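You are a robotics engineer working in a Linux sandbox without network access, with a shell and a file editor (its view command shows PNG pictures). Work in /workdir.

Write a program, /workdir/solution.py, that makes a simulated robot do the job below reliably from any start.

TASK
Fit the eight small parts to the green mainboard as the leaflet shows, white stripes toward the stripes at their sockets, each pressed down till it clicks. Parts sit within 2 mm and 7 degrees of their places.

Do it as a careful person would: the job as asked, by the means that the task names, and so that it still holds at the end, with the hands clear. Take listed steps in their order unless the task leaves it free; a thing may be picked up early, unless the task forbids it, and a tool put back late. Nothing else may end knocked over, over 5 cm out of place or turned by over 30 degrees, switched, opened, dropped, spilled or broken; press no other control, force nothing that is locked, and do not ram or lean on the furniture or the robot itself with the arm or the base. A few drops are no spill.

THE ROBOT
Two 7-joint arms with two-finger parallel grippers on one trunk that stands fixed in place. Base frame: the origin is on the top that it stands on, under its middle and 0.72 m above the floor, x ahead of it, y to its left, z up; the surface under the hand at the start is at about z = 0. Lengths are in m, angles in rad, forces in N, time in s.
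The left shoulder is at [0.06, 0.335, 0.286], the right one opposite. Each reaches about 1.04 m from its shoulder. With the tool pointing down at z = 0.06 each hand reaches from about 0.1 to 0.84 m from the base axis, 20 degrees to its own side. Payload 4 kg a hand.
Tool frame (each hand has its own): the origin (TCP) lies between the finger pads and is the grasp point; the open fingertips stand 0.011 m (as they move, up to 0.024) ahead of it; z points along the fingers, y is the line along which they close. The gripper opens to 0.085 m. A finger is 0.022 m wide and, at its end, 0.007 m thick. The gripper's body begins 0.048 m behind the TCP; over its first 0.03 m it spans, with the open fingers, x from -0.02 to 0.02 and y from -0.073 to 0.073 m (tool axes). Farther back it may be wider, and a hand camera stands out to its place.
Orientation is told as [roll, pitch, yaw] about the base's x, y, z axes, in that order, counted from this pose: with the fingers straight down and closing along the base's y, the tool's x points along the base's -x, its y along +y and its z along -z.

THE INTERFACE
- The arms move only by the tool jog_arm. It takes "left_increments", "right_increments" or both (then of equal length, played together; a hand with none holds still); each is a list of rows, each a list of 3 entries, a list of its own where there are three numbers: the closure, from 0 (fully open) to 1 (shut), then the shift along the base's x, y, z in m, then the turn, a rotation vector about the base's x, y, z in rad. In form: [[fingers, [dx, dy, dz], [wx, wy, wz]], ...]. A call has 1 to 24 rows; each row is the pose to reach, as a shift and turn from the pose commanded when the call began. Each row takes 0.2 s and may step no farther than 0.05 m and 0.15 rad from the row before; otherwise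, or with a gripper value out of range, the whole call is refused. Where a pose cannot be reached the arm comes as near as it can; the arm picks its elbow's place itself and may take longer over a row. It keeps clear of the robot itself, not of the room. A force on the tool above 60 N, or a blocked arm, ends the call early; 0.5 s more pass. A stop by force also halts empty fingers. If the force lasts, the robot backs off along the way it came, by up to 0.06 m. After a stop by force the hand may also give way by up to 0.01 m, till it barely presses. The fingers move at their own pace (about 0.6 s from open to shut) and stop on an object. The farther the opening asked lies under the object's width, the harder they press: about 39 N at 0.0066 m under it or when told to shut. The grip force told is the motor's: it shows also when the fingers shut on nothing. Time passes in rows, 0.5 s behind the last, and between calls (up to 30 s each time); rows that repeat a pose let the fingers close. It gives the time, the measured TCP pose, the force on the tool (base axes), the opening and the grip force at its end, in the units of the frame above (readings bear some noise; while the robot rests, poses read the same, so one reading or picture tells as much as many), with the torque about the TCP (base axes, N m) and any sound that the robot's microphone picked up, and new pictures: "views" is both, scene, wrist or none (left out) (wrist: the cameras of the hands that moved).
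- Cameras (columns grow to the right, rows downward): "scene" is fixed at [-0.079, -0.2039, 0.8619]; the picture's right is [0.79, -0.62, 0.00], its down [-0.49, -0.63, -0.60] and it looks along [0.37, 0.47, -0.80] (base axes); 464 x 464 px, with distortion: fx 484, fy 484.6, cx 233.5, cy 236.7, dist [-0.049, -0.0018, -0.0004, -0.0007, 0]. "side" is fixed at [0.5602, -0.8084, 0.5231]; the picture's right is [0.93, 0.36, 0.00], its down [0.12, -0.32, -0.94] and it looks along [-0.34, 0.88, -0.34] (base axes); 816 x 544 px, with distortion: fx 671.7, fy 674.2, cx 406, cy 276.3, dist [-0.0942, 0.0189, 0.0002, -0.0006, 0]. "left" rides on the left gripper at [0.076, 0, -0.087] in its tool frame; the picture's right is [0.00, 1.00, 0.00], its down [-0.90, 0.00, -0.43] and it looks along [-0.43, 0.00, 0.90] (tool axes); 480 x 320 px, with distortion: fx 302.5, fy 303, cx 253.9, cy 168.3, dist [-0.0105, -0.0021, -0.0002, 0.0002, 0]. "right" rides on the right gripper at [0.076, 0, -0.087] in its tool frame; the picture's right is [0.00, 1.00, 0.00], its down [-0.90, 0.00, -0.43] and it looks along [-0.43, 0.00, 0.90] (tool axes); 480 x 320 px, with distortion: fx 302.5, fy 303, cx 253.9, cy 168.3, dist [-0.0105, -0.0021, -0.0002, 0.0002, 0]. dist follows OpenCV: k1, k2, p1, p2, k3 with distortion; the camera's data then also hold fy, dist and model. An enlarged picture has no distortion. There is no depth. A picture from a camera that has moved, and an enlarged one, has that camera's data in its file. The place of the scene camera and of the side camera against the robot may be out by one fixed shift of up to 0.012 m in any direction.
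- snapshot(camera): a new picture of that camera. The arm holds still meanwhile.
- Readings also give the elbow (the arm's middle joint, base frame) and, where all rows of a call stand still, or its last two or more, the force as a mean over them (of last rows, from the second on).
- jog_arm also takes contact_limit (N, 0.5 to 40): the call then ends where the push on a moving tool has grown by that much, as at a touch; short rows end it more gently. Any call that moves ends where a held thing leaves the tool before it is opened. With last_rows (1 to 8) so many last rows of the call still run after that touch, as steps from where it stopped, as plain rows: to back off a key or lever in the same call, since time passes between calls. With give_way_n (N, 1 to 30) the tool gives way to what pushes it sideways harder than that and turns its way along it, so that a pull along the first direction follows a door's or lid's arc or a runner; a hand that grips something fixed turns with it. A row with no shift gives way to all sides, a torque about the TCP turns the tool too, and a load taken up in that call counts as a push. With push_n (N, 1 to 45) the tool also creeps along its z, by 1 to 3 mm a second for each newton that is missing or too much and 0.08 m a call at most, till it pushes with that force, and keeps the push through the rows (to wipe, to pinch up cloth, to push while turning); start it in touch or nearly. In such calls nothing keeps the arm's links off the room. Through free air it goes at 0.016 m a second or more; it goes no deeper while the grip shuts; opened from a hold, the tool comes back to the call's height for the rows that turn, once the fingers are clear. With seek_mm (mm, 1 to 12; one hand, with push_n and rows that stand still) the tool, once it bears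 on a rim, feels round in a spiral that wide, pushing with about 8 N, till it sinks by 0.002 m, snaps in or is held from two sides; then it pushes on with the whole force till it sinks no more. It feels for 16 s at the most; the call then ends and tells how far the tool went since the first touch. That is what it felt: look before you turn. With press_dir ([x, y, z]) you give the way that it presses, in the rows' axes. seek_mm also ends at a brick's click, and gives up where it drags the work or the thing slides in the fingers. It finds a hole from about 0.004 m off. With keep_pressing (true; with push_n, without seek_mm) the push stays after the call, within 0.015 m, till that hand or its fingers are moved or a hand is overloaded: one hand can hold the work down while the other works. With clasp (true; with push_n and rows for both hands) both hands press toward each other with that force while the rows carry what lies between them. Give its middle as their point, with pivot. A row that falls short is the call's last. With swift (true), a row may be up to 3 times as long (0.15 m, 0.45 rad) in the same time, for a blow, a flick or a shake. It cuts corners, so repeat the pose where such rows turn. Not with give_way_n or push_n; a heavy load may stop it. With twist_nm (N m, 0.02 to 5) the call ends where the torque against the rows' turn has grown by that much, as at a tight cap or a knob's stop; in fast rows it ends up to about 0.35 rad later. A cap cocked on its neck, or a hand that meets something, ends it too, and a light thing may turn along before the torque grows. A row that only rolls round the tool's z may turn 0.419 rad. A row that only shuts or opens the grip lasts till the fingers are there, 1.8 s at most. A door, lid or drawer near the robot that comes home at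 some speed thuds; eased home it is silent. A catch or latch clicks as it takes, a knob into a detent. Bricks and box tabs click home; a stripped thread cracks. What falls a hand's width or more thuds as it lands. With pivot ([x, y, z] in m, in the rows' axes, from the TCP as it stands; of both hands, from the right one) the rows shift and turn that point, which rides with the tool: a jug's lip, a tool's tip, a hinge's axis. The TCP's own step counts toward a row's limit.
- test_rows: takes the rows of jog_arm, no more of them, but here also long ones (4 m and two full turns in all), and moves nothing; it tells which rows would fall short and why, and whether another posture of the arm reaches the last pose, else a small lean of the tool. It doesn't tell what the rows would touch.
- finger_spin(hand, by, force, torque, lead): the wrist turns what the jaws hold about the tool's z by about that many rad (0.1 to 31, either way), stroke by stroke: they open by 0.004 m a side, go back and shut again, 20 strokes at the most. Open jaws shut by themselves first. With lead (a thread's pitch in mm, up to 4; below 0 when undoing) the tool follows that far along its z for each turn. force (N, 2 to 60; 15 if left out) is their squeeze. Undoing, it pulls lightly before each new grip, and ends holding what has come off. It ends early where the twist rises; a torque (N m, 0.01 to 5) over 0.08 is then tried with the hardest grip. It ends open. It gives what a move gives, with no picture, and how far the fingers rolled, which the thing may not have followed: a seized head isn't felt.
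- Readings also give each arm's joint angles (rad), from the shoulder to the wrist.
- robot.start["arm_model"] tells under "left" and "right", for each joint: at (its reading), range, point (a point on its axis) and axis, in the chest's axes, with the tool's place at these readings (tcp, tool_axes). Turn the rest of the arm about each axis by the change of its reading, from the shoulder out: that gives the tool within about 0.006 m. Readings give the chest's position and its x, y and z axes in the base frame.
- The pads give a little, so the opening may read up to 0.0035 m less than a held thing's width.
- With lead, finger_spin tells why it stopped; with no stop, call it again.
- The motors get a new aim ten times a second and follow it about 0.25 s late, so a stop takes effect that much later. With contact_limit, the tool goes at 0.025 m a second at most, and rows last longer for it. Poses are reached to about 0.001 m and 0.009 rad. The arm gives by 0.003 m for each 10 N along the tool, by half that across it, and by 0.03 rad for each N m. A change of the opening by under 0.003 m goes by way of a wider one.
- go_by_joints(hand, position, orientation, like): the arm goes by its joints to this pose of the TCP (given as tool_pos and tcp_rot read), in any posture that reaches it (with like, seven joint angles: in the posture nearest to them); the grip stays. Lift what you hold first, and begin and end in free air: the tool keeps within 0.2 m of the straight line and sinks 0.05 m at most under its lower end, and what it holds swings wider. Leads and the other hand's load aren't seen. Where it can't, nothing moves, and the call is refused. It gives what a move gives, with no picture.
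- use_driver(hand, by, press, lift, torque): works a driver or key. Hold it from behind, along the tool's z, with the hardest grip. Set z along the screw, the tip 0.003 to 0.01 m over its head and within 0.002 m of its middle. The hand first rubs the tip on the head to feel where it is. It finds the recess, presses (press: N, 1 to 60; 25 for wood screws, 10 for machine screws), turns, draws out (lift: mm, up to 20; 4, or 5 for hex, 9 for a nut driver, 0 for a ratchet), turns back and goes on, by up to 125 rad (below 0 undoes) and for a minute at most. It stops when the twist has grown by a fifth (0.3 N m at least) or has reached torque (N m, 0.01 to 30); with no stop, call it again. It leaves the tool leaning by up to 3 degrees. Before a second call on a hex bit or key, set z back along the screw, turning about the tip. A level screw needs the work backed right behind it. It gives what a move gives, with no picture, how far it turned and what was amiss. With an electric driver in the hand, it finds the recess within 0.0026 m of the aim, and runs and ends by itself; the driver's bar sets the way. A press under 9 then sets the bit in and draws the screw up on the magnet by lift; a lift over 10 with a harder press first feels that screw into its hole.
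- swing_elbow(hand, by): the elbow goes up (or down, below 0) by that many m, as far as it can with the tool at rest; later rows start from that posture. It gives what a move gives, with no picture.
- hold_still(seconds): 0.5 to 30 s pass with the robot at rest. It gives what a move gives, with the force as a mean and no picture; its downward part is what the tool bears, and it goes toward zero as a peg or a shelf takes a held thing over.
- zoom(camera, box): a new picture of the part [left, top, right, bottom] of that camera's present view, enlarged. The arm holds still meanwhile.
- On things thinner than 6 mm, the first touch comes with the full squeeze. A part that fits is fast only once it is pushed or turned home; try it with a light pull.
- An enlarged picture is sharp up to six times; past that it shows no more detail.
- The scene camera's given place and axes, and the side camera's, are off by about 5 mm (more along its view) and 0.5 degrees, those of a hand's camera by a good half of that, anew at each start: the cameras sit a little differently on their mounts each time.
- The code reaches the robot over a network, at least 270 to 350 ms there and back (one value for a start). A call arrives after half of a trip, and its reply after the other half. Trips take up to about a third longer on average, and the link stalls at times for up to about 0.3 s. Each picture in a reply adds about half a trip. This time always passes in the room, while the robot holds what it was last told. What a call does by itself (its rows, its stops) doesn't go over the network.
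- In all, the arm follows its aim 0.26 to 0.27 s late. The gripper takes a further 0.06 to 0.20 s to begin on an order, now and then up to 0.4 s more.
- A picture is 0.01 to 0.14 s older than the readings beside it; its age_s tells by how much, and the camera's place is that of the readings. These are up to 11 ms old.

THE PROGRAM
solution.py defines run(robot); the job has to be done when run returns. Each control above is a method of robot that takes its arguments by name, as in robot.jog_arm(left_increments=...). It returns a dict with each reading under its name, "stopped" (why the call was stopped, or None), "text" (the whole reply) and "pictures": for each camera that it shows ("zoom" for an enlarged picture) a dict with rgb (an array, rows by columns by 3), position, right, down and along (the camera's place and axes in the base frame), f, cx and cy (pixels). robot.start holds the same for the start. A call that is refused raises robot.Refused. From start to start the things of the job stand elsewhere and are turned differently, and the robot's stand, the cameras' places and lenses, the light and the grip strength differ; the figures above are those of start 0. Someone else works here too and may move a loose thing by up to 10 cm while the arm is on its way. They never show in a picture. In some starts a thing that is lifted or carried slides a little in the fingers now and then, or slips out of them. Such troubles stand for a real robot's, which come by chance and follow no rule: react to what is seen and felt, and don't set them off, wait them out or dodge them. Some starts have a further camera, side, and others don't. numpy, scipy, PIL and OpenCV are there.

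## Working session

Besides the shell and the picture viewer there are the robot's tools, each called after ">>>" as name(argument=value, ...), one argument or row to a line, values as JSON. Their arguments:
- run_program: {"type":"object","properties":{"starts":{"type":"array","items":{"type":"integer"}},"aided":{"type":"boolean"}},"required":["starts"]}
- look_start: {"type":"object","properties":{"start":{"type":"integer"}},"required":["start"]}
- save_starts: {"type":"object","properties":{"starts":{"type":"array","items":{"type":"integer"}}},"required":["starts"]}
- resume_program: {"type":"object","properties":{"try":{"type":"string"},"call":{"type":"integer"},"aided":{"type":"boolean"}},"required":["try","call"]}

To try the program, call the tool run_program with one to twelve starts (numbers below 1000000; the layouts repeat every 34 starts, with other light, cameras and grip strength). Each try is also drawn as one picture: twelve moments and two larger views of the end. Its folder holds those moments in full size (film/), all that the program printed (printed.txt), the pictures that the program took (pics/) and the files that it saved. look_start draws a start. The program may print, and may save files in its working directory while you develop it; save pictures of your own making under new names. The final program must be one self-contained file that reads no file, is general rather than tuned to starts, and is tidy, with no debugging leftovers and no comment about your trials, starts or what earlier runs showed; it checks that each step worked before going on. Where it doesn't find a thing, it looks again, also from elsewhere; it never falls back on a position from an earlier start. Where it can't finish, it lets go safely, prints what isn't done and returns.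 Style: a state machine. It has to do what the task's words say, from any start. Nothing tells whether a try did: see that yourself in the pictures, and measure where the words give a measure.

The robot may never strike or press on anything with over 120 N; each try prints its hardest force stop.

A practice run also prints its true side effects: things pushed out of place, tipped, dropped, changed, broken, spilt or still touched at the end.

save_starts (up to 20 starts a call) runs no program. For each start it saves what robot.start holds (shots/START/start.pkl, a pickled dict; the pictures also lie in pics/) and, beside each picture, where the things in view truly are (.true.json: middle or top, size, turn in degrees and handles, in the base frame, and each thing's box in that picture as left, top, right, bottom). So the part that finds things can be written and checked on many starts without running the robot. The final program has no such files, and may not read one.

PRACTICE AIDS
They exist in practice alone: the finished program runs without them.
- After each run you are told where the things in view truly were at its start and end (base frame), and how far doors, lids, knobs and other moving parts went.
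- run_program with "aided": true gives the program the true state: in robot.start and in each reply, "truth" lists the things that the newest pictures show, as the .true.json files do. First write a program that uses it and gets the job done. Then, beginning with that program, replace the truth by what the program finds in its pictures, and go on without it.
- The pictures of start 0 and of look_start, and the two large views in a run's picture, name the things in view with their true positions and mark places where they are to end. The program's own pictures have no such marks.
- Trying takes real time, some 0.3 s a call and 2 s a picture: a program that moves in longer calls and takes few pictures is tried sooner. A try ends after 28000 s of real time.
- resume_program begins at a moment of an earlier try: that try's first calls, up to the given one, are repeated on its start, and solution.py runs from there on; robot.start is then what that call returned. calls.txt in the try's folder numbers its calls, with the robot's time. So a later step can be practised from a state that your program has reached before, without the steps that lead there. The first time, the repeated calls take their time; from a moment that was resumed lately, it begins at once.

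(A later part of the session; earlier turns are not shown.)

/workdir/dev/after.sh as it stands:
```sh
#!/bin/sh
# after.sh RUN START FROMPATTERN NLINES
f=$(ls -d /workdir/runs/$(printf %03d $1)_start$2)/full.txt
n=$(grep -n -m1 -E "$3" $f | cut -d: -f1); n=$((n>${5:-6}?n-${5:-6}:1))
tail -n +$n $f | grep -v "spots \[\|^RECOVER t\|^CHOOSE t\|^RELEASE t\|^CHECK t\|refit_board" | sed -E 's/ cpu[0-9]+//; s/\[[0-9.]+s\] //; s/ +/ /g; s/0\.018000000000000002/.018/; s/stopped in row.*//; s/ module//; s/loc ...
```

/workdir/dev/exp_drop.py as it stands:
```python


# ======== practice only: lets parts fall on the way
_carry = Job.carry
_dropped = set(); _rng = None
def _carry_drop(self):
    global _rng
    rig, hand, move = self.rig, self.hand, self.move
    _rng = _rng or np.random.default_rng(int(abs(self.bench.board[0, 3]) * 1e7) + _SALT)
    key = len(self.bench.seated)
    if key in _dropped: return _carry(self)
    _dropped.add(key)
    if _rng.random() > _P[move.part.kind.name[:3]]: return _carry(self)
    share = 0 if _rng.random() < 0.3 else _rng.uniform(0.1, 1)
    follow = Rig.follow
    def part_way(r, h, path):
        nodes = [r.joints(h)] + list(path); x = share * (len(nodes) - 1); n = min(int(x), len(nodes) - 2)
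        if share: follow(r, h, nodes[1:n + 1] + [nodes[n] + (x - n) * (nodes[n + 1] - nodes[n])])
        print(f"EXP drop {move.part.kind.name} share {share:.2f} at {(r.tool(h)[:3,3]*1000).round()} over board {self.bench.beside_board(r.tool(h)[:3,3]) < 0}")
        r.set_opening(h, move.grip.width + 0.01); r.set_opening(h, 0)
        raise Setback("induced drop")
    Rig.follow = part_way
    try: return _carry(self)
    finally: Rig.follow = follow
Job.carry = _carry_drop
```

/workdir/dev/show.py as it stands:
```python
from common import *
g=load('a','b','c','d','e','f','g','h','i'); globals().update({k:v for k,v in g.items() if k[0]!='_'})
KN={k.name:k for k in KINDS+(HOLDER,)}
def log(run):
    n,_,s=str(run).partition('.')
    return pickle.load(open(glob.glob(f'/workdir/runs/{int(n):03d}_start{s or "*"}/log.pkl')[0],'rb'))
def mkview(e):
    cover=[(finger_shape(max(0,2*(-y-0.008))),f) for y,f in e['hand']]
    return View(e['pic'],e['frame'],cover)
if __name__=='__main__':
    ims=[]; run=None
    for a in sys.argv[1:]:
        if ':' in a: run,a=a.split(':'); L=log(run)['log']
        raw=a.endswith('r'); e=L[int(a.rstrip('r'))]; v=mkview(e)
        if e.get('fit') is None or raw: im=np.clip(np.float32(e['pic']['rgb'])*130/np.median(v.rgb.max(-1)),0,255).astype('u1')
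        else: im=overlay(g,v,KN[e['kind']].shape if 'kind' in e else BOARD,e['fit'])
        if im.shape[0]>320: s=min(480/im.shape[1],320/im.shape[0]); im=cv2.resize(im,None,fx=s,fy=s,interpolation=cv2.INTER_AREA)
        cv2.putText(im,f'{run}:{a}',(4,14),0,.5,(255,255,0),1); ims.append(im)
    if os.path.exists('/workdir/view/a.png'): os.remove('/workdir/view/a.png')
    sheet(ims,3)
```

```bash
cd /workdir && export OMP_NUM_THREADS=1 OPENBLAS_NUM_THREADS=1; dev/after.sh 18 8 "#136 relay" 60 0 | grep -v "c None" | head -36; python3 dev/show.py 18.8:64 66 96 97 101 124 79 116 18.29:82r
```

```text
 part #136 relay at [209. 127. 12.] [.018, 0.026] -> c [216.7 144.6 41.5] 25. ] yaw 179.9 tilt 2.6 a 0.14
 part #140 relay at [222. 349. 12.] [0.0] -> c [220.2 359.3 13. ] 3. ] yaw 179.5 tilt 90.0 a 0.33
 part #142 relay at [293. 175. 12.] [.018, 0.026] -> c [285. 152.6 43. ] 7.5] yaw -3.2 tilt 105.9 a 0.20
 part #143 relay at [291. 153. 12.] [.018, 0.026] -> c [279.3 128.4 43.3] 26.7] yaw -1.4 tilt 1.5 a 0.22
 part #150 relay at [299. 221. 12.] [.018, 0.026] -> c [303.5 219.4 34.1] 17.6] yaw 88.9 tilt 2.9 a 0.34
 plan_transfer None
CHOOSE: no way was found to take the relay
CALIBRATE t1238.3
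 calibrate_mount mount [ 3.3 -0.5 -4.9] [ 2.1 -4. 7.9] board [254.9 204.9 -0. ] yaw -90.5 tilt 0.1 scatter [2.2 1.3 1. 1.7]
 leaflet [515. 146. 132.] [447. 150.3 0.2] yaw -93.9 tilt 62.9 a 0.23
SURVEY t1295.9
 part #158 power connector at [333. 226. 12.] [0.0] -> c [335.3 227.6 10.5] -0. ] yaw 129.7 tilt 0.0 a 0.64
 part #159 motor connector at [160. 88. 12.] [0.0] -> c [156.1 85.8 10.5] 0. ] yaw -127.7 tilt 0.0 a 0.66
 part #160 relay at [300. 128. 12.] [.018, 0.026] -> c [298.9 143.8 30. ] 9.3] yaw -79.5 tilt 87.4 a 0.16
 part #161 relay at [302. 150. 12.] [.018, 0.026] -> c [277.8 152. 36.2] 6.7] yaw 123.0 tilt 91.8 a 0.24
 part #162 relay at [206. 127. 12.] [.018, 0.026] -> c [222.7 144.7 36.2] 9.9] yaw -179.9 tilt 8.6 a 0.15
 part #164 relay at [299. 238. 12.] [.018, 0.026] -> c [296.6 226.9 41.9] 25.3] yaw 89.3 tilt 2.1 a 0.32
 part #166 fuse holder at [222. 349. 12.] [0.0] -> c [221.1 355.3 6.5] 0. ] yaw 89.6 tilt 0.0 a 0.76
 part #168 relay at [297. 227. 42.] [.018, 0.026] -> c [303.3 234. 39.4] 23.1] yaw 87.6 tilt 9.4 a 0.22
 part #169 relay at [254. 125. 12.] [.018, 0.026] -> c [276.7 141.4 34.7] 18.2] yaw -89.5 tilt 2.4 a 0.64
 part #171 relay at [277. 141. 35.] [.018, 0.026] -> c [285.2 146.4 36.4] 20.1] yaw 90.5 tilt 8.3 a 0.20
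 part #172 relay at [263. 165. 12.] [.018, 0.026] -> c [283.2 145.3 44.1] 27.6] yaw -90.8 tilt 3.9 a 0.68
 part #175 flat fuse at [196. 515. 12.] [0.0] -> c [197.1 517.7 2.1] 1.7] yaw -78.9 tilt 87.1 a 0.64
 plan_transfer relay right socket 4 cost 0.3 (1, 0, 1) tilt 4/0 tip [ 0.9 0. 18.5] goal [279.3 144.6 19.4] yaw -90.5 tilt 0.1
REACH t1395.4
 part #176 relay at [283. 145. 44.] [.018, 0.026] -> c [280.6 145.1 41.3] 24.8] yaw -90.0 tilt 1.3 a 0.67
 plan_transfer relay right socket 4 cost 0.2 (1, 0, 1) tilt 1/0 tip [ 0.9 0. 18.5] goal [279.3 144.6 19.4] yaw -90.5 tilt 0.1
REACH t1403.9
 part #178 relay at [281. 145. 41.] [.018, 0.026] -> c [280.6 144.8 40.2] 23.6] yaw -90.2 tilt 1.8 a 0.63
GRASP t1410.7
LIFT t1424.5
 t1426.1 jog {'contact_limit': 5} err [-0.2 0.3 -9.4] rot 0.005 F [-0.9, 0.0, 2.5] w 0.0262 
LIFT: the relay did not come up with the hand
SET_DOWN t1432.5
 t1439.2 jog {'contact_limit': 2} err [-0.6 0.5 1.6] rot 0.003 F [0.5, -0.1, -0.1] w 0.0262 
REFIND t1443.1
```

View /workdir/view/a.png

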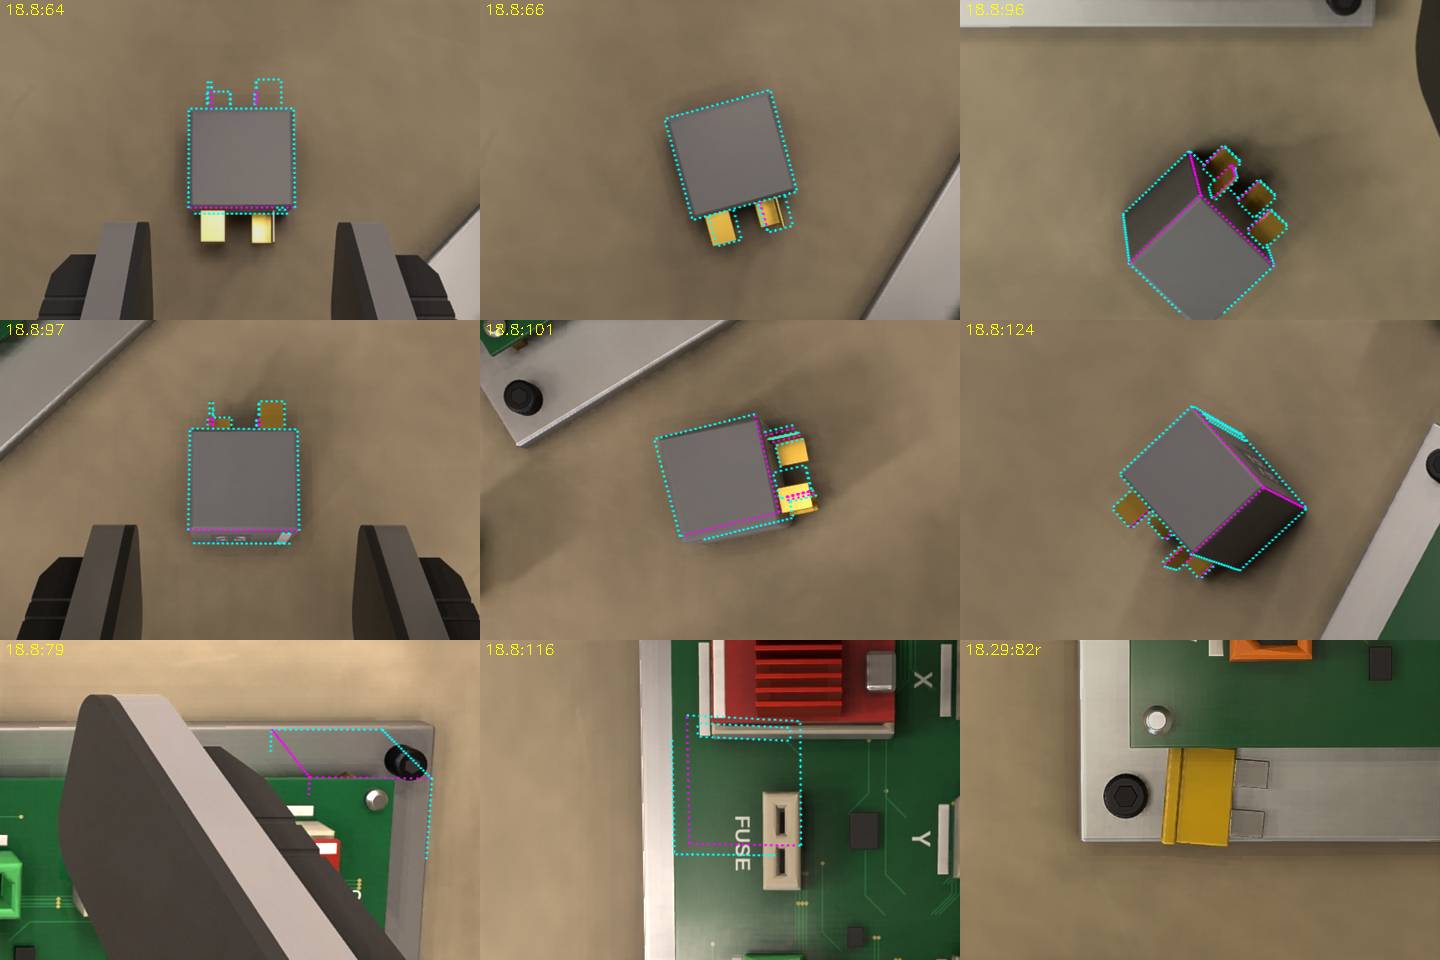

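```bash
cd /workdir && for r in 011_start2 011_start28 016_start44; do f=runs/$r/full.txt; [ -f $f ] || f=runs/$r/printed.txt; echo == $r; grep -m1 -B9 -A6 -E "left the tool|left its place| w 0\.000" $f | grep -v "spots \[" | sed -E 's/ cpu[0-9]+//; s/\[[0-9.]+s\] //; s/ +/ /g' | cut -c1-190; done; grep -h "plan_transfer.*fuse.*socket 5" runs/01[1567]*/{full,printed}.txt 2>/dev/null | sed -E 's/.*(\(0, [0-9]+), -?1\) (tilt [0-9/]+) tip (\[[^]]*\]).*/\1 \2 \3/' | sort | uniq -c | sort -rn | head -12
```

```text
== 011_start2
 t417.2 jog {'contact_limit': 6} err [ 2.5 -1.9 5.2] rot 0.003 F [-0.4, 0.1, -0.5] w 0.028 
 t418.3 jog {'contact_limit': 6} err [ 1.9 -1.4 3.9] rot 0.002 F [-0.8, -0.5, -0.3] w 0.028 
 t419.5 jog {'contact_limit': 6} err [ 3.4 -2.6 7.2] rot 0.004 F [0.2, -0.7, 0.2] w 0.028 
 t422.6 jog {'contact_limit': 3} err [-0.6 0.9 0.6] rot 0.000 F [0.4, -0.9, 0.4] w 0.028 stopped in row 10 (left hand): the force on the tool changed by as much as was asked; the 
LIFT t424.5
 truth [('flat fuse', [0.149, 0.362, 0.065], 45.0, 89)]
 locate_held #49 d [0.66 0.26 0.21] rot [-0.008 -0.004 0.009] a 0.60 | c [149. 362.6 65.2] .7] yaw 46.1 tilt 86.8 prior c [149.3 362. 64.9]
CARRY t428.8
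 REFUSED left [0.054, 0.791, -0.567, 2.325, 0.529, 1.079, 2.756] [0.028, 0.628, -0.0, 1.967, -0.009, 1.239, -0.028] [-1.382, -0.014, 0.417, 1.014, 0.003, 1.696, 2.314] a move was refused: it
 t435.2 joints {} err [-0.2 0.1 -0.4] rot 0.003 F [-0.8, -0.8, -0.1] w 0.0 stopped (left hand): the held thing left the tool; the commanded pose is now the measured [-0.01 0.01 -0. -0.01 0.0
CARRY: a move was stopped: stopped (left hand): the held thing left the tool; the commanded pose is now the measured one
RECOVER t435.2
CHOOSE t436.9
SURVEY t436.9
 truth [('flat fuse', [0.171, 0.375, 0.002], 77.0, 87)]
== 011_start28
 truth [('plug-in r', [0.28, 0.145, 0.036], -90.0, 0)]
 seated? #81 [-0.4 0.2 0.7] [ 0.002 0.002 -0. ] a 0.70
CHOOSE t732.4
 plan_transfer flat fuse right socket None cost 9.9 (2, 270, 1) tilt 3/3 tip [-10.1 -0.8 9.5] goal [122.5 112.6 1.7] yaw 44.5 tilt 87.0
REACH t732.4
 truth [('flat fuse', [0.334, 0.244, 0.002], 153.0, 87)]
 locate_part #82 flat fuse at [334. 242. 2.] [0.0] -> c [333.9 243.6 2.1] 1.7] yaw 152.1 tilt 87.1 a 0.68
GRASP t754.0
 t766.6 jog {} err [0.6 2. 3.8] rot 0.007 F [0.3, 0.0, 3.8] w 0.0001 
GRASP: the fingers did not close on the flat fuse as planned
RECOVER t766.6
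 t768.9 jog {} err [0.6 1.9 4. ] rot 0.006 F [0.2, -0.2, 0.3] w 0.0229 
CHOOSE t771.4
 plan_transfer flat fuse right socket None cost 10.0 (2, 270, -1) tilt 3/3 tip [-12.1 -0.8 9.5] goal [360. -2.8 1.7] yaw -135.5 tilt 87.3
REACH t771.4
== 016_start44
CHOOSE t527.0
 plan_transfer flat fuse right socket 5 cost 4.4 (0, 330, 1) tilt 57/30 tip [ 0. 7.1 12.8] goal [176.6 72.2 19.1] yaw -90.2 tilt 0.1
REACH t527.0
 locate_part #53 flat fuse at [274. 282. 2.] [0.0] -> c [273.8 281.7 2.1] 1.7] yaw 11.5 tilt 87.1 a 0.73
GRASP t536.7
LIFT t548.9
 locate_held #55 d [1.32 0.33 0.6 ] rot [-0.001 -0.005 0.004] a 0.53 | c [281.5 251.7 59.7] .2] yaw 11.3 tilt 87.0 prior c [281.5 250.5 58.9]
CARRY t553.0
 t556.0 joints {} err [ 97.1 35.2 -42.7] rot 2.009 F [-0.3, 0.2, -0.2] w 0.0 stopped (right hand): the held thing left the tool; the commanded pose is now the measured [-0.05 0.06 -0.03 0.12
CARRY: a move was stopped: stopped (right hand): the held thing left the tool; the commanded pose is now the measured one
RECOVER t556.0
CHOOSE t559.8
SURVEY t559.8
 locate_part #57 flat fuse at [289. 219. 11.] [0.0] -> c [287.2 220.9 2.1] 1.7] yaw 26.1 tilt 87.1 a 0.76
     14 (0, 320 tilt 47/40 [ 0.   5.9 11.7]
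     10 (0, 330 tilt 57/30 [ 0.   7.1 12.8]
      6 (0, 320 tilt 47/40 [ 0.   6.  10.2]
      3 (0, 320 tilt 47/40 [ 0.   5.9 11.6]
      2 (0, 330 tilt 57/30 [ 0.   7.  12.7]
      1 (0, 330 tilt 57/30 [0.  7.3 9.1]
      1 (0, 330 tilt 57/30 [0.  7.2 9.1]
      1 (0, 310 tilt 37/50 [0.  4.6 9.7]
      1 (0, 300 tilt 27/60 [ 0.   3.  10.7]
```

```bash
cd /workdir; ls; wc -l src/*; cat dev/build.sh dev/stress.sh; ls runs | tail -5
```

```text
dev
pics
runs
shots
solution.py
src
start0
view
    83 src/a_head.py
    81 src/b_shape.py
    98 src/c_models.py
   184 src/d_view.py
    32 src/e_search.py
   235 src/f_find.py
   178 src/g_arm.py
   511 src/h_plan.py
   147 src/i_rig.py
   560 src/j_job.py
  2109 total
#!/bin/sh
cd /workdir; cat src/*.py > solution.py
[ "$1" = final ] || cat dev/hook.py >> solution.py
[ -n "$2" ] && echo "$2" >> solution.py
python3 -c "import solution"; rm -rf __pycache__
#!/bin/sh
cd /workdir; cat src/*.py dev/hook.py dev/exp_drop.py > solution.py
echo "_SALT = ${1:-0}; _P = dict(dri=0.25, pro=0.5, rel=0.5, fla=0.5, mot=0.5, pow=0.5); $2" >> solution.py
python3 -c "import solution"; rm -rf __pycache__
018_start29
018_start30
018_start32
018_start5
018_start8
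```

```bash
cd /workdir; cat src/j_job.py
```

```text
# ---------------------------------------------------------------- the job

FOUND, SHOWN = 0.3, 0.22    # the agreement that finds a thing, and that confirms an expected one
HOVER = 0.007               # the pins' height over the socket at the last look
MOST_SETBACKS = 14          # for one socket
STATIONS = ((0, -0.02), (-0.22, 0), (0.17, 0), (-0.1, -0.15), (0.1, -0.15), (-0.1, 0.11), (0.1, 0.11),
            (-0.26, -0.17), (-0.28, 0.15), (0.25, -0.17), (0.26, 0.13), (-0.37, 0), (0, -0.26))

State = enum.Enum("State", "FIND_BOARD PARK CALIBRATE SURVEY CHOOSE REACH SLIDE GRASP LIFT CARRY "
                           "ALIGN INSERT RELEASE CHECK SET_DOWN REFIND RECOVER FINISH DONE")


def level_distance(first, second):
    return np.linalg.norm((first - second)[:2])


class Job:
    """The state machine: each state is the method of its name and returns the next state."""

    def __init__(self, robot):
        self.rig, self.bench = Rig(robot), Bench()
        self.hand = None            # the hand at work; the other one is parked
        self.calibrated = set()
        self.move = None            # the transfer under way
        self.held = None            # the pose of its part in the tool frame, while it is held
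        self.taken_at = None        # the tool's pose when it gripped the part
        self.lost_near = []         # where to look first for a part that has gone
        self.strayed = set()        # the kinds of which a part may lie anywhere and any way up
        self.renewed = None         # the open sockets when all was last measured afresh
        self.surveyed = False       # whether the whole table has been looked over
        self.presses = 0
        self.setbacks, self.shunned, self.false_spots = 0, [], []

    def run(self):
        state = State.FIND_BOARD
        while state is not State.DONE:
            try:
                state = getattr(self, state.name.lower())()
            except (Setback, self.rig.robot.Refused, ArithmeticError, LookupError, ValueError, TypeError) as setback:
                print(f"{state.name}: {setback}")
                self.setbacks += 1
                if self.move is not None:
                    self.shunned.append((self.move.hand, self.move.grip.family))
                if state is State.FINISH or self.setbacks > MOST_SETBACKS + 3:
                    state = State.DONE
                else:
                    state = State.RECOVER
        self.report()

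    def report(self):
        left = [SOCKETS[socket][0].name for socket in self.open_sockets()]
        print("Not fitted: " + ", ".join(left) if left else "All eight parts are fitted.")

    # What is left to do.

    def open_sockets(self):
        return [socket for socket in range(len(SOCKETS)) if socket not in self.bench.seated]

    def loose(self, kind):
        return [part for part in self.bench.loose if part.kind is kind]

    def wanted(self, kind):
        """How many loose things of a kind there should be."""
        return 1 if kind is HOLDER else sum(SOCKETS[socket][0] is kind for socket in self.open_sockets())

    def missing(self, kinds):
        return any(len(self.loose(kind)) < self.wanted(kind) for kind in kinds)

    # Moving the arms.

    def blocks_now(self, hand):
        return self.bench.standing_blocks() + arm_blocks(other_hand(hand), self.rig.joints(other_hand(hand)))

    def travel(self, hand, joints, opening=None):
        """Takes an arm to a posture along a free route, with the fingers at this opening on arrival."""
        rig = self.rig
        if opening is not None and opening < rig.opening(hand) - 0.002:
            rig.set_opening(hand, opening)
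        balls = hand_balls(round(rig.opening(hand), 3))
        if self.held is not None:
            balls = np.vstack([balls, load_balls(self.move.part.kind, self.held)])
        low = self.bench.low_blocks() if self.bench.board is not None else []
        path = route(hand, rig.joints(hand), joints, balls, self.blocks_now(hand), low)
        if path is None:
            raise Setback("there is no free route")
        rig.follow(hand, path)
        if opening is not None and opening > rig.opening(hand) + 0.002:
            rig.set_opening(hand, opening)

    def employ(self, hand):
        """Makes this the hand at work and parks the other."""
        if self.hand not in (None, hand):
            self.travel(self.hand, self.bench.parking[self.hand])
        self.hand = hand

    def look_at(self, hand, target, distances, unlike=()):
        """Points a hand's camera at a target, turned unlike the given tool poses; tells if it can."""
        cost, joints = viewpoints(hand, target, distances, self.bench.tall_blocks(hand))
        if not len(cost):
            return False
        cost = cost + 0.35 * swing(joints, self.rig.joints(hand))
        tools = forward(hand, joints)[2]
        for tool in unlike:
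            cosine = (np.einsum("nij,ij->n", tools[:, :3, :3], tool[:3, :3]) - 1) / 2
            cost += 2.5 * np.exp(2 * (cosine - 1)) + np.exp(12 * (tools[:, 2, :3] @ tool[2, :3] - 1))
        self.employ(hand)
        self.travel(hand, joints[cost.argmin()], FULL_OPENING)
        return True

    def withdraw(self):
        """Takes the hand up and back to its stand-off."""
        tool = self.rig.aim[self.hand]
        if self.rig.jog(self.hand, [shifted(tool, RISE * Z), stand_off(tool)], pace=0.012):
            raise Setback("the hand was stopped on its way up")

    # Looking.

    def hidden(self, view, point):
        """Whether a point is out of the picture or behind the robot or something tall."""
        arms = [item for hand in HANDS for item in arm_blocks(hand, self.rig.joints(hand))
                if gap(view.eye[None], 0, [item]) > 0]
        rays = unit(point + 0.009 * np.array([X, -X, Y, -Y]) @ view.frame[:3, :3].T - view.eye)
        return (not view.holds(view.project(point), 0.012 / view.pixel_size(point))
                or not sight_is_clear(view.eye, point + 0.01 * Z, self.bench.standing_blocks() + arms)
                or np.isfinite(cast_scene(view.cover, view.eye, rays)[0]).any())

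    def identify(self, camera, kind, place):
        """Looks closely at a place for a part of a kind; notes and returns it if it is there."""
        bench, strayed = self.bench, kind in self.strayed
        view = self.rig.zoom(camera, place, kind.shape.radius + 0.016)
        frame, agreement = locate_part(view, kind, place, bench.grounds(place), bench.bodies(),
                                       toppled=strayed or not kind.plain)
        part = Part(kind, frame, agreement)
        if agreement < FOUND + 0.1 * (kind is HOLDER) or (
                not strayed and bench.beside_board(part.centre) < 0.4 * kind.shape.size.min()):
            self.false_spots.append((kind, place))
            return None
        rivals = [other for other in bench.loose if level_distance(other.centre, part.centre) < 0.012]
        if any(other.agreement > agreement for other in rivals):
            return None
        bench.loose = [other for other in bench.loose if other not in rivals] + [part]
        if len(self.loose(kind)) > self.wanted(kind):
            bench.loose.remove(self.loose(kind)[0])
        return part if part in bench.loose else None

    def worth_a_look(self, view, kind, place, around):
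        """Whether a spot of a kind's colour may be a part that is missing, or one moved close to `around`."""
        bench = self.bench
        if any(kind is other and level_distance(place, spot) < 0.015 for other, spot in self.false_spots):
            return False
        if any(view.offset(place, part.centre) < part.kind.shape.radius for part in bench.loose
               if kind is not RELAY or part.kind is not HOLDER):
            return False
        on_table = bench.beside_board(place) > (0.003 if kind.plain else -0.009)
        if self.missing([kind]):
            return on_table or kind in self.strayed
        close = around is not None and level_distance(place, around) < 0.07
        return close and on_table and kind is not HOLDER and self.wanted(kind) > 0

    def take_stock(self, camera, around=None):
        """Brings the list of loose parts up to date with a new picture."""
        bench, view = self.bench, self.rig.snapshot(camera)
        screens = [(LEAFLET, bench.leaflet)]
        seen = [spot for spot in spots(view, bench.board, bench.bodies(), screens) if not self.hidden(view, spot[1])]
        for part in list(bench.loose):
            there = any(kind is part.kind and view.offset(place, part.centre) < 0.6 * kind.shape.radius
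                        for kind, place in seen)
            if not there and part.kind is not HOLDER and not self.hidden(view, part.centre):
                bench.loose.remove(part)
                self.identify(camera, part.kind, part.centre)
        for kind, place in seen:
            if self.worth_a_look(view, kind, place, around):
                self.identify(camera, kind, place)

    def register(self, camera):
        """Corrects a fixed camera's pose so that it sees the board where the board is."""
        view = self.rig.zoom(camera, self.bench.board[:3, 3], 0.14)
        frame, agreement = refit_board(view, self.bench.board, 0.04, self.bench.fitted_bodies())
        if agreement > FOUND:
            error = apply(frame, BOARD.centre) - apply(self.bench.board, BOARD.centre)
            self.rig.mount[camera] = shifted(view.frame, -error)
        return agreement > FOUND

    def look_in_hand(self):
        """Measures how the part sits in the fingers; returns the picture that showed it."""
        rig, kind = self.rig, self.move.part.kind
        if abs(rig.opening(self.hand) - self.move.grip.width) > 0.003:
            raise Setback(f"the {kind.name} has left its place in the fingers")
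        tool = rig.tool(self.hand)
        view = rig.zoom(self.hand, apply(tool @ self.held, kind.shape.centre * (1, 1, 0.5)), kind.shape.radius + 0.014)
        held, agreement = locate_held(view, kind, tool, self.held, self.bench.bodies())
        if agreement < SHOWN:
            raise Setback(f"the {kind.name} is not seen where it should be in the fingers")
        self.held = held
        return view

    def is_seated(self, socket):
        """Whether the hand's camera shows the part in its seat, the right way round."""
        kind, seat = SOCKETS[socket][0], self.bench.seat(socket)
        view = self.rig.zoom(self.hand, apply(seat, kind.shape.centre), kind.shape.radius + 0.012)
        others = [(BOARD, self.bench.board)] + self.bench.fitted_bodies(without=socket)
        frame, agreement = fit_edges([view], kind.shape, seat, slack_of([0.0015] * 3, [0.03] * 3), FINE, others)
        distance, angle = apart(frame, seat)
        return agreement > SHOWN and distance < 0.0025 and angle < 0.12

    # The states.

    def board_views(self):
        """Pictures in which to seek the board: the first ones, then new ones from elsewhere."""
        for camera in self.rig.fixed_cameras + list(HANDS):
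            yield camera, self.rig.view(camera)
        for hand, y in (("right", 0.0), ("left", 0.5), ("right", 0.25), ("right", -0.3)):
            self.bench.parking = {name: self.rig.joints(name) for name in HANDS}
            self.hand = None
            if self.look_at(hand, np.array([0.28, y, 0]), [0.48]):
                for camera in [hand] + self.rig.fixed_cameras:
                    yield camera, self.rig.snapshot(camera)

    def find_board(self):
        for camera, view in self.board_views():
            guess, agreement = locate_board(view)
            if agreement > 0.2:
                frame, agreement = refit_board(self.rig.zoom(camera, guess[:3, 3], 0.13), guess, 0.006)
                if agreement > FOUND:
                    self.bench.board = level(frame)
                    return State.PARK
        print("The mainboard was not found.")
        return State.DONE

    def park(self):
        """Finds the leaflet and clears both arms away from the board."""
        rig, bench = self.rig, self.bench
        bench.leaflet = locate_leaflet([rig.view(camera) for camera in rig.fixed_cameras], bench.board)[0]
        self.hand = None
        for hand in sorted(HANDS, key=lambda name: -level_distance(rig.tool(name)[:3, 3], bench.board[:3, 3])):
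            bench.parking[hand] = parking_posture(hand, bench.standing_blocks(), bench.board, rig.joints(hand))
            self.travel(hand, bench.parking[hand])
        bench.leaflet = locate_leaflet([rig.snapshot(camera) for camera in rig.fixed_cameras], bench.board)[0]
        return State.CALIBRATE

    def calibrate(self):
        """Measures the board and the mount of a hand's camera from several sides."""
        rig, bench = self.rig, self.bench
        target = apply(bench.board, BOARD.centre)
        hand = self.move.hand if self.move else min(
            HANDS, key=lambda name: abs(level_distance(SHOULDER[name], target) - 0.42))
        tools, sightings, views, guess = [], [], [], bench.board
        while True:
            if len(tools) > 8 or not self.look_at(hand, apply(guess, BOARD.centre),
                                                  [0.21, 0.26] if sightings else [0.3], tools):
                raise Setback(f"the {hand} hand's camera gave no agreeing views of the board")
            view = rig.snapshot(hand)
            tools.append(rig.tool(hand))
            span = 0.02 if sightings or self.calibrated else 0.06
            frame, agreement = refit_board(view, guess, span, bench.fitted_bodies())
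            if agreement > FOUND:
                sightings.append((tools[-1], inverse(view.frame) @ frame))
                views.append(view)
                guess = level(frame)
            if len(sightings) == 4:
                mount, board, misfits = calibrate_mount(sightings, guess)
                if misfits.max() < len(tools):
                    break
                del sightings[misfits.argmax()], views[misfits.argmax()]
        rig.mount[hand], bench.board = mount, board
        first, self.move = not self.calibrated, None
        self.calibrated.add(hand)
        if not first:
            return State.CHOOSE
        for view, (tool, _) in zip(views, sightings):
            view.frame = tool @ mount
        fixed = [rig.view(camera) for camera in rig.fixed_cameras if self.register(camera)]
        frame, agreement = locate_leaflet(fixed + views, board)
        if agreement > 0.1:
            bench.leaflet = frame
        return State.SURVEY

    def survey(self):
        """Looks over the table from one station after another: first for all parts, later for those that are due."""
        bench, kind = self.bench, SOCKETS[self.open_sockets()[0]][0]
        sought, self.surveyed = {kind} if self.surveyed else set(KINDS), True
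        targets = [apply(bench.board, (x, y, 0.02)) for x, y in STATIONS]
        if self.lost_near:
            targets = self.lost_near + sorted(targets, key=lambda target: level_distance(target, self.lost_near[0]))
        self.false_spots, self.lost_near = [], []
        distances = [0.36, 0.3, 0.25] if self.setbacks % 2 == 0 else [0.27, 0.22]
        for target in targets:
            hands = sorted(self.calibrated, key=lambda name: name != self.hand) + list(set(HANDS) - self.calibrated)
            if any(self.look_at(hand, target, distances) for hand in hands):
                self.take_stock(self.hand)
            if not self.missing(sought):
                return State.CHOOSE
        self.travel(self.hand, bench.parking[self.hand])
        for camera in self.rig.fixed_cameras:
            if self.missing(sought):
                self.take_stock(camera)
        if not self.loose(kind):
            self.setbacks += 2 * (kind in self.strayed)
            self.strayed.add(kind)
            raise Setback(f"no {kind.name} was found")
        return State.CHOOSE

    def choose(self):
        """Plans the next transfer, in the leaflet's order."""
        self.move, self.taken_at, sockets = None, None, self.open_sockets()
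        if not sockets or self.setbacks > MOST_SETBACKS:
            return State.FINISH
        if self.setbacks > MOST_SETBACKS / 2 and self.renewed != sockets:
            self.renewed, self.bench.loose, self.calibrated, self.surveyed = sockets, [], set(), False
            return State.CALIBRATE
        kind = SOCKETS[sockets[0]][0]
        if not self.loose(kind) or self.lost_near and self.missing([kind]):
            return State.SURVEY
        self.lost_near = []
        arms = {hand: (self.rig.joints(hand), OTHER_HAND_COST * ((hand != self.hand) + (hand not in self.calibrated)))
                for hand in HANDS}
        sockets = [socket for socket in sockets if SOCKETS[socket][0] is kind]
        self.move = plan_transfer(self.bench, self.loose(kind), sockets, arms, self.shunned)
        if self.move is None:
            self.lost_near = [self.loose(kind)[0].centre]
            self.bench.loose.remove(self.loose(kind)[0])
            raise Setback(f"no way was found to take the {kind.name}")
        return State.REACH if self.move.hand in self.calibrated else State.CALIBRATE

    def reach(self):
        """Goes to the stand-off and looks whether the part and its neighbours lie as planned."""
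        move, bench = self.move, self.bench
        self.employ(move.hand)
        self.travel(move.hand, move.joints, move.grip.width + move.grip.spare)
        planned = move.part
        bench.loose.remove(planned)
        move.part = self.identify(move.hand, planned.kind, planned.centre)
        before = list(bench.loose)
        self.false_spots = [spot for spot in self.false_spots if spot[0] is not planned.kind]
        self.take_stock(move.hand, around=planned.centre)
        if move.part is None:
            self.lost_near = [planned.centre]
            raise Setback(f"the {planned.kind.name} is no longer where it was")
        if planned.kind.symmetric and apart(move.part.frame, planned.frame)[1] > 2.5:
            move.part.frame = move.part.frame @ pose(rotation=HALF_TURN)
        distance, angle = apart(move.part.frame, planned.frame)
        newcomers = [part for part in bench.loose if level_distance(part.centre, planned.centre) < 0.1
                     and all(level_distance(part.centre, other.centre) > 0.004 for other in before)]
        if distance > 0.004 or angle > 0.12 or newcomers or move.part not in bench.loose:
            self.setbacks += 0.5
            return State.CHOOSE
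        return State.GRASP if move.grip.width else State.SLIDE

    def approach(self):
        """Takes the hand from the stand-off to just over the part; returns the tool's pose at the part."""
        target = self.move.part.frame @ self.move.grip.tool
        if self.rig.jog(self.hand, [stand_off(target), shifted(target, RISE * Z)], pace=0.012, contact_limit=5):
            raise Setback("the hand met something on its way to the part")
        self.rig.settle(self.hand, shifted(target, RISE * Z), 1.2 * MM)
        return target

    def slide(self):
        """Presses lightly on the part and draws it along the table."""
        rig, hand, move = self.rig, self.hand, self.move
        self.taken_at = self.approach()
        if not rig.jog(hand, [shifted(rig.aim[hand], -(RISE + 0.004) * Z)], pace=0.0015, contact_limit=2):
            raise Setback(f"the fingertips did not touch the {move.part.kind.name}")
        shift = (move.goal[:3, 3] - move.part.frame[:3, 3]) * (1, 1, 0)
        rig.jog(hand, [shifted(rig.aim[hand], shift)], pace=0.003, push_n=4, press_dir=[0, 0, -1])
        rig.aim[hand] = rig.tool(hand)
        self.withdraw()
        self.bench.loose.remove(move.part)
        self.setbacks += 0.5
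        return State.REFIND

    def grasp(self):
        """Comes down over the part, feeling its way, and shuts the fingers."""
        rig, hand, move = self.rig, self.hand, self.move
        target, balls = self.approach(), hand_balls(move.grip.width)
        on_table = (carried(target, balls)[:, 2] - balls[:, 3]).min() < 1.5 * MM
        across = unit(np.cross(target[:3, 1], Z))
        for tries_left in (3, 2, 1, 0):
            depth = rig.tool(hand)[2, 3] - target[2, 3] + 1.2 * MM * on_table
            rig.jog(hand, [shifted(rig.aim[hand], -depth * Z)], pace=0.0015, contact_limit=3)
            miss = rig.tool(hand)[:3, 3] - target[:3, 3]
            if abs(miss @ across) < (0.8 * MM if on_table else 2 * MM) or not tries_left:
                break
            rig.jog(hand, [shifted(rig.aim[hand], 0.003 * Z - 0.6 * miss * (1, 1, 0))])
        if miss[2] > 2.5 * MM:
            raise Setback("the fingers came down on something")
        if abs(miss @ across) > (1.8 * MM if on_table else 4 * MM):
            raise Setback("the hand does not get to its place")
        rig.set_opening(hand, 0)
        self.taken_at = rig.tool(hand)
        if abs(rig.opening(hand) - move.grip.width) > 2 * MM:
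            raise Setback(f"the fingers did not close on the {move.part.kind.name} as planned")
        slip = (inverse(self.taken_at) @ target)[:3, 3] * (1, 0, 1)
        self.held = shifted(inverse(move.grip.tool), slip)
        self.bench.loose.remove(move.part)
        return State.LIFT

    def lift(self):
        """Lifts the part, unless it proves to be fast in its socket, and looks how it is held."""
        rig, hand, move = self.rig, self.hand, self.move
        tool = rig.aim[hand]
        if rig.jog(hand, [shifted(tool, RISE * Z)], pace=0.002, contact_limit=5):
            for socket in self.open_sockets():
                if SOCKETS[socket][0] is move.part.kind and any(
                        alike(seat, move.part.frame, 0.003, 0.15) for seat in self.bench.seats(socket)):
                    move.socket = socket
                    return State.RELEASE
            raise Setback(f"the {move.part.kind.name} did not come up with the hand")
        if rig.jog(hand, [stand_off(tool)], pace=0.012):
            raise Setback(f"the lift of the {move.part.kind.name} was stopped")
        view, kind = self.look_in_hand(), move.part.kind
        if not kind.symmetric and seems_reversed(view, kind, rig.tool(hand) @ self.held, self.bench.bodies()):
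            raise Setback(f"the {kind.name} seems to be the other way round")
        return State.CARRY

    def carry(self):
        """Takes the part to the stand-off over its goal."""
        move, hand = self.move, self.hand
        tall, low = self.bench.tall_blocks(hand), self.bench.low_blocks()
        grips = [Grip(inverse(self.held), move.grip.width), move.grip]
        cost, joints = visit_costs(hand, move.part.kind, grips, move.goal, tall, low, TIGHT)
        cost = cost + 0.2 * swing(joints, self.rig.joints(hand)) + [[0], [1]]
        if not np.isfinite(cost).any():
            raise Setback("the goal cannot be reached with this grip")
        self.travel(hand, joints[np.unravel_index(cost.argmin(), cost.shape)])
        self.presses = 0
        return State.SET_DOWN if move.socket is None else State.ALIGN

    def align(self):
        """Hovers over the socket and sets the part true to it by what one picture shows of both."""
        rig, hand, bench, move = self.rig, self.hand, self.bench, self.move
        kind, seat = move.part.kind, move.goal
        for _ in range(4):
            hover = shifted(seat @ inverse(self.held), (kind.plug + HOVER) * Z)
            if rig.jog(hand, [hover], pace=0.012, contact_limit=5):
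                raise Setback("the hand was stopped on its way to the socket")
            view = self.look_in_hand()
            others = bench.fitted_bodies() + [(kind.shape, rig.tool(hand) @ self.held)]
            board, agreement = fit_edges([view], BOARD, bench.board, slack_of([0.001, 0.001, 0.0001], [0.0003] * 3),
                                         FINE, others)
            if agreement > FOUND:
                seat = board @ inverse(bench.board) @ move.goal
            target = seat @ inverse(self.held)
            balls = hand_balls(move.grip.width, TIGHT)
            if gap(carried(move.goal @ inverse(self.held), balls), balls[:, 3], bench.low_blocks()) < -1.0 * MM:
                raise Setback("the part sits so that the fingers would meet the board's fittings")
            distance, angle = apart(shifted(target, (kind.plug + HOVER) * Z), hover)
            if distance < 0.003 and angle < 0.08:
                break
        low_hover = shifted(target, (kind.plug + 0.003) * Z)
        if not rig.jog(hand, [low_hover], pace=0.003, contact_limit=4):
            rig.settle(hand, low_hover, 0.8 * MM)
        return State.INSERT

    def insert(self):
        """Presses the part home; without a click a light pull tells whether it is fast."""
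        rig, hand, move = self.rig, self.hand, self.move
        rig.press_down(hand, 25 + 7 * self.presses, 3 + self.presses)
        self.presses += 1
        if abs(rig.opening(hand) - move.grip.width) > 0.003:
            raise Setback(f"the {move.part.kind.name} has left its place in the fingers")
        if rig.clicked:
            return State.RELEASE
        height = (rig.tool(hand) @ self.held)[2, 3] - move.goal[2, 3]
        rise = max(move.part.kind.plug + HOVER - height, 0.004)
        caught = rig.jog(hand, [shifted(rig.aim[hand], rise * Z)], pace=0.001, contact_limit=5)
        if caught and rig.force(hand)[2] < 0 and height < 0.0015:
            return State.RELEASE
        if self.presses < 3:
            return State.ALIGN
        raise Setback(f"the {move.part.kind.name} does not go into its socket")

    def release(self):
        self.rig.set_opening(self.hand, self.move.grip.width + TIGHT)
        self.held = None
        self.withdraw()
        return State.REFIND if self.move.socket is None else State.CHECK

    def refind(self):
        """Looks how a part that was set down or slid has come to rest."""
        kind = self.move.part.kind
        place = apply(self.move.goal, kind.shape.centre)
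        self.strayed.add(kind)
        self.lost_near, self.setbacks = [place], self.setbacks + 0.5
        self.identify(self.hand, kind, place)
        return State.CHOOSE

    def check(self):
        """Confirms by picture that the part that clicked is in its seat."""
        socket = self.move.socket
        place = apply(self.bench.seat(socket), SOCKETS[socket][0].shape.centre)
        self.bench.seated.add(socket)
        if not (self.is_seated(socket) or self.look_at(self.hand, place, [0.2, 0.25], [self.rig.tool(self.hand)])
                and self.is_seated(socket)):
            self.bench.seated.remove(socket)
            self.lost_near = [place]
            raise Setback(f"the {SOCKETS[socket][0].name} is not seen in its seat")
        self.setbacks, self.shunned, self.strayed = 0, [], set()
        return State.CHOOSE

    def set_down(self):
        """Lowers the part till it touches the table."""
        rig, hand, move = self.rig, self.hand, self.move
        if self.presses == 0:
            self.look_in_hand()
        target = move.goal @ inverse(self.held)
        if not rig.jog(hand, [shifted(target, 0.008 * Z)], pace=0.012, contact_limit=4):
            rig.jog(hand, [shifted(target, -0.002 * Z)], pace=0.001, contact_limit=2)
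        return State.RELEASE

    def recover(self):
        """Gets the hand free and empty after a setback."""
        rig, hand, move = self.rig, self.hand, self.move
        if self.taken_at is not None:
            self.strayed.add(move.part.kind)
        if self.bench.board is None:
            return State.FIND_BOARD
        if len(self.bench.parking) < len(HANDS) or hand is None:
            return State.PARK
        if self.held is not None and rig.opening(hand) > 0.003 and self.setbacks <= MOST_SETBACKS + 2:
            return self.put_aside()
        if self.held is not None:
            ends = np.array([rig.tool(hand)[:3, 3], move.part.centre]) * (1, 1, 0) + 0.02 * Z
            self.lost_near = [ends.mean(0), *ends] if level_distance(*ends) > 0.1 else [ends[0]]
            self.held = None
        if rig.closure[hand] == 1 and move is not None:
            rig.set_opening(hand, max(rig.opening(hand), move.grip.width) + TIGHT)
        if rig.tool(hand)[2, 3] < 0.09:
            self.withdraw()
        return State.CHOOSE if self.calibrated else State.CALIBRATE

    def put_aside(self):
        """Turns the transfer under way into one that sets the held part down on the table."""
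        rig, hand, move = self.rig, self.hand, self.move
        tool = rig.aim[hand]
        if tool[2, 3] < 0.1 and rig.jog(hand, [shifted(tool, RISE * Z), stand_off(tool)], pace=0.006, contact_limit=8):
            self.held = None
            raise Setback("the held part does not come free")
        move.socket, self.presses = None, 1
        place = resting_place(self.bench, hand, move.part, Grip(inverse(self.held), move.grip.width), rig.joints(hand))
        move.goal, joints = place or (self.taken_at @ self.held, move.joints)
        self.travel(hand, joints)
        return State.SET_DOWN

    def finish(self):
        """Looks over the whole board once more and takes the hands clear."""
        bench = self.bench
        if not self.open_sockets() and self.look_at(self.hand, apply(bench.board, BOARD.centre), [0.26, 0.32]):
            view = self.rig.snapshot(self.hand)
            for socket in sorted(bench.seated):
                others = [(BOARD, bench.board)] + bench.fitted_bodies(without=socket)
                slack = slack_of([0.001] * 3, [0.02] * 3)
                agreement = fit_edges([view], SOCKETS[socket][0].rough, bench.seat(socket), slack, FINE[:2], others)[1]
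                if agreement < SHOWN and not self.is_seated(socket):
                    print(f"The {SOCKETS[socket][0].name} clicked but is not clearly seen in its seat.")
        self.travel(self.hand, bench.parking[self.hand])
        return State.DONE


def run(robot):
    Job(robot).run()
```

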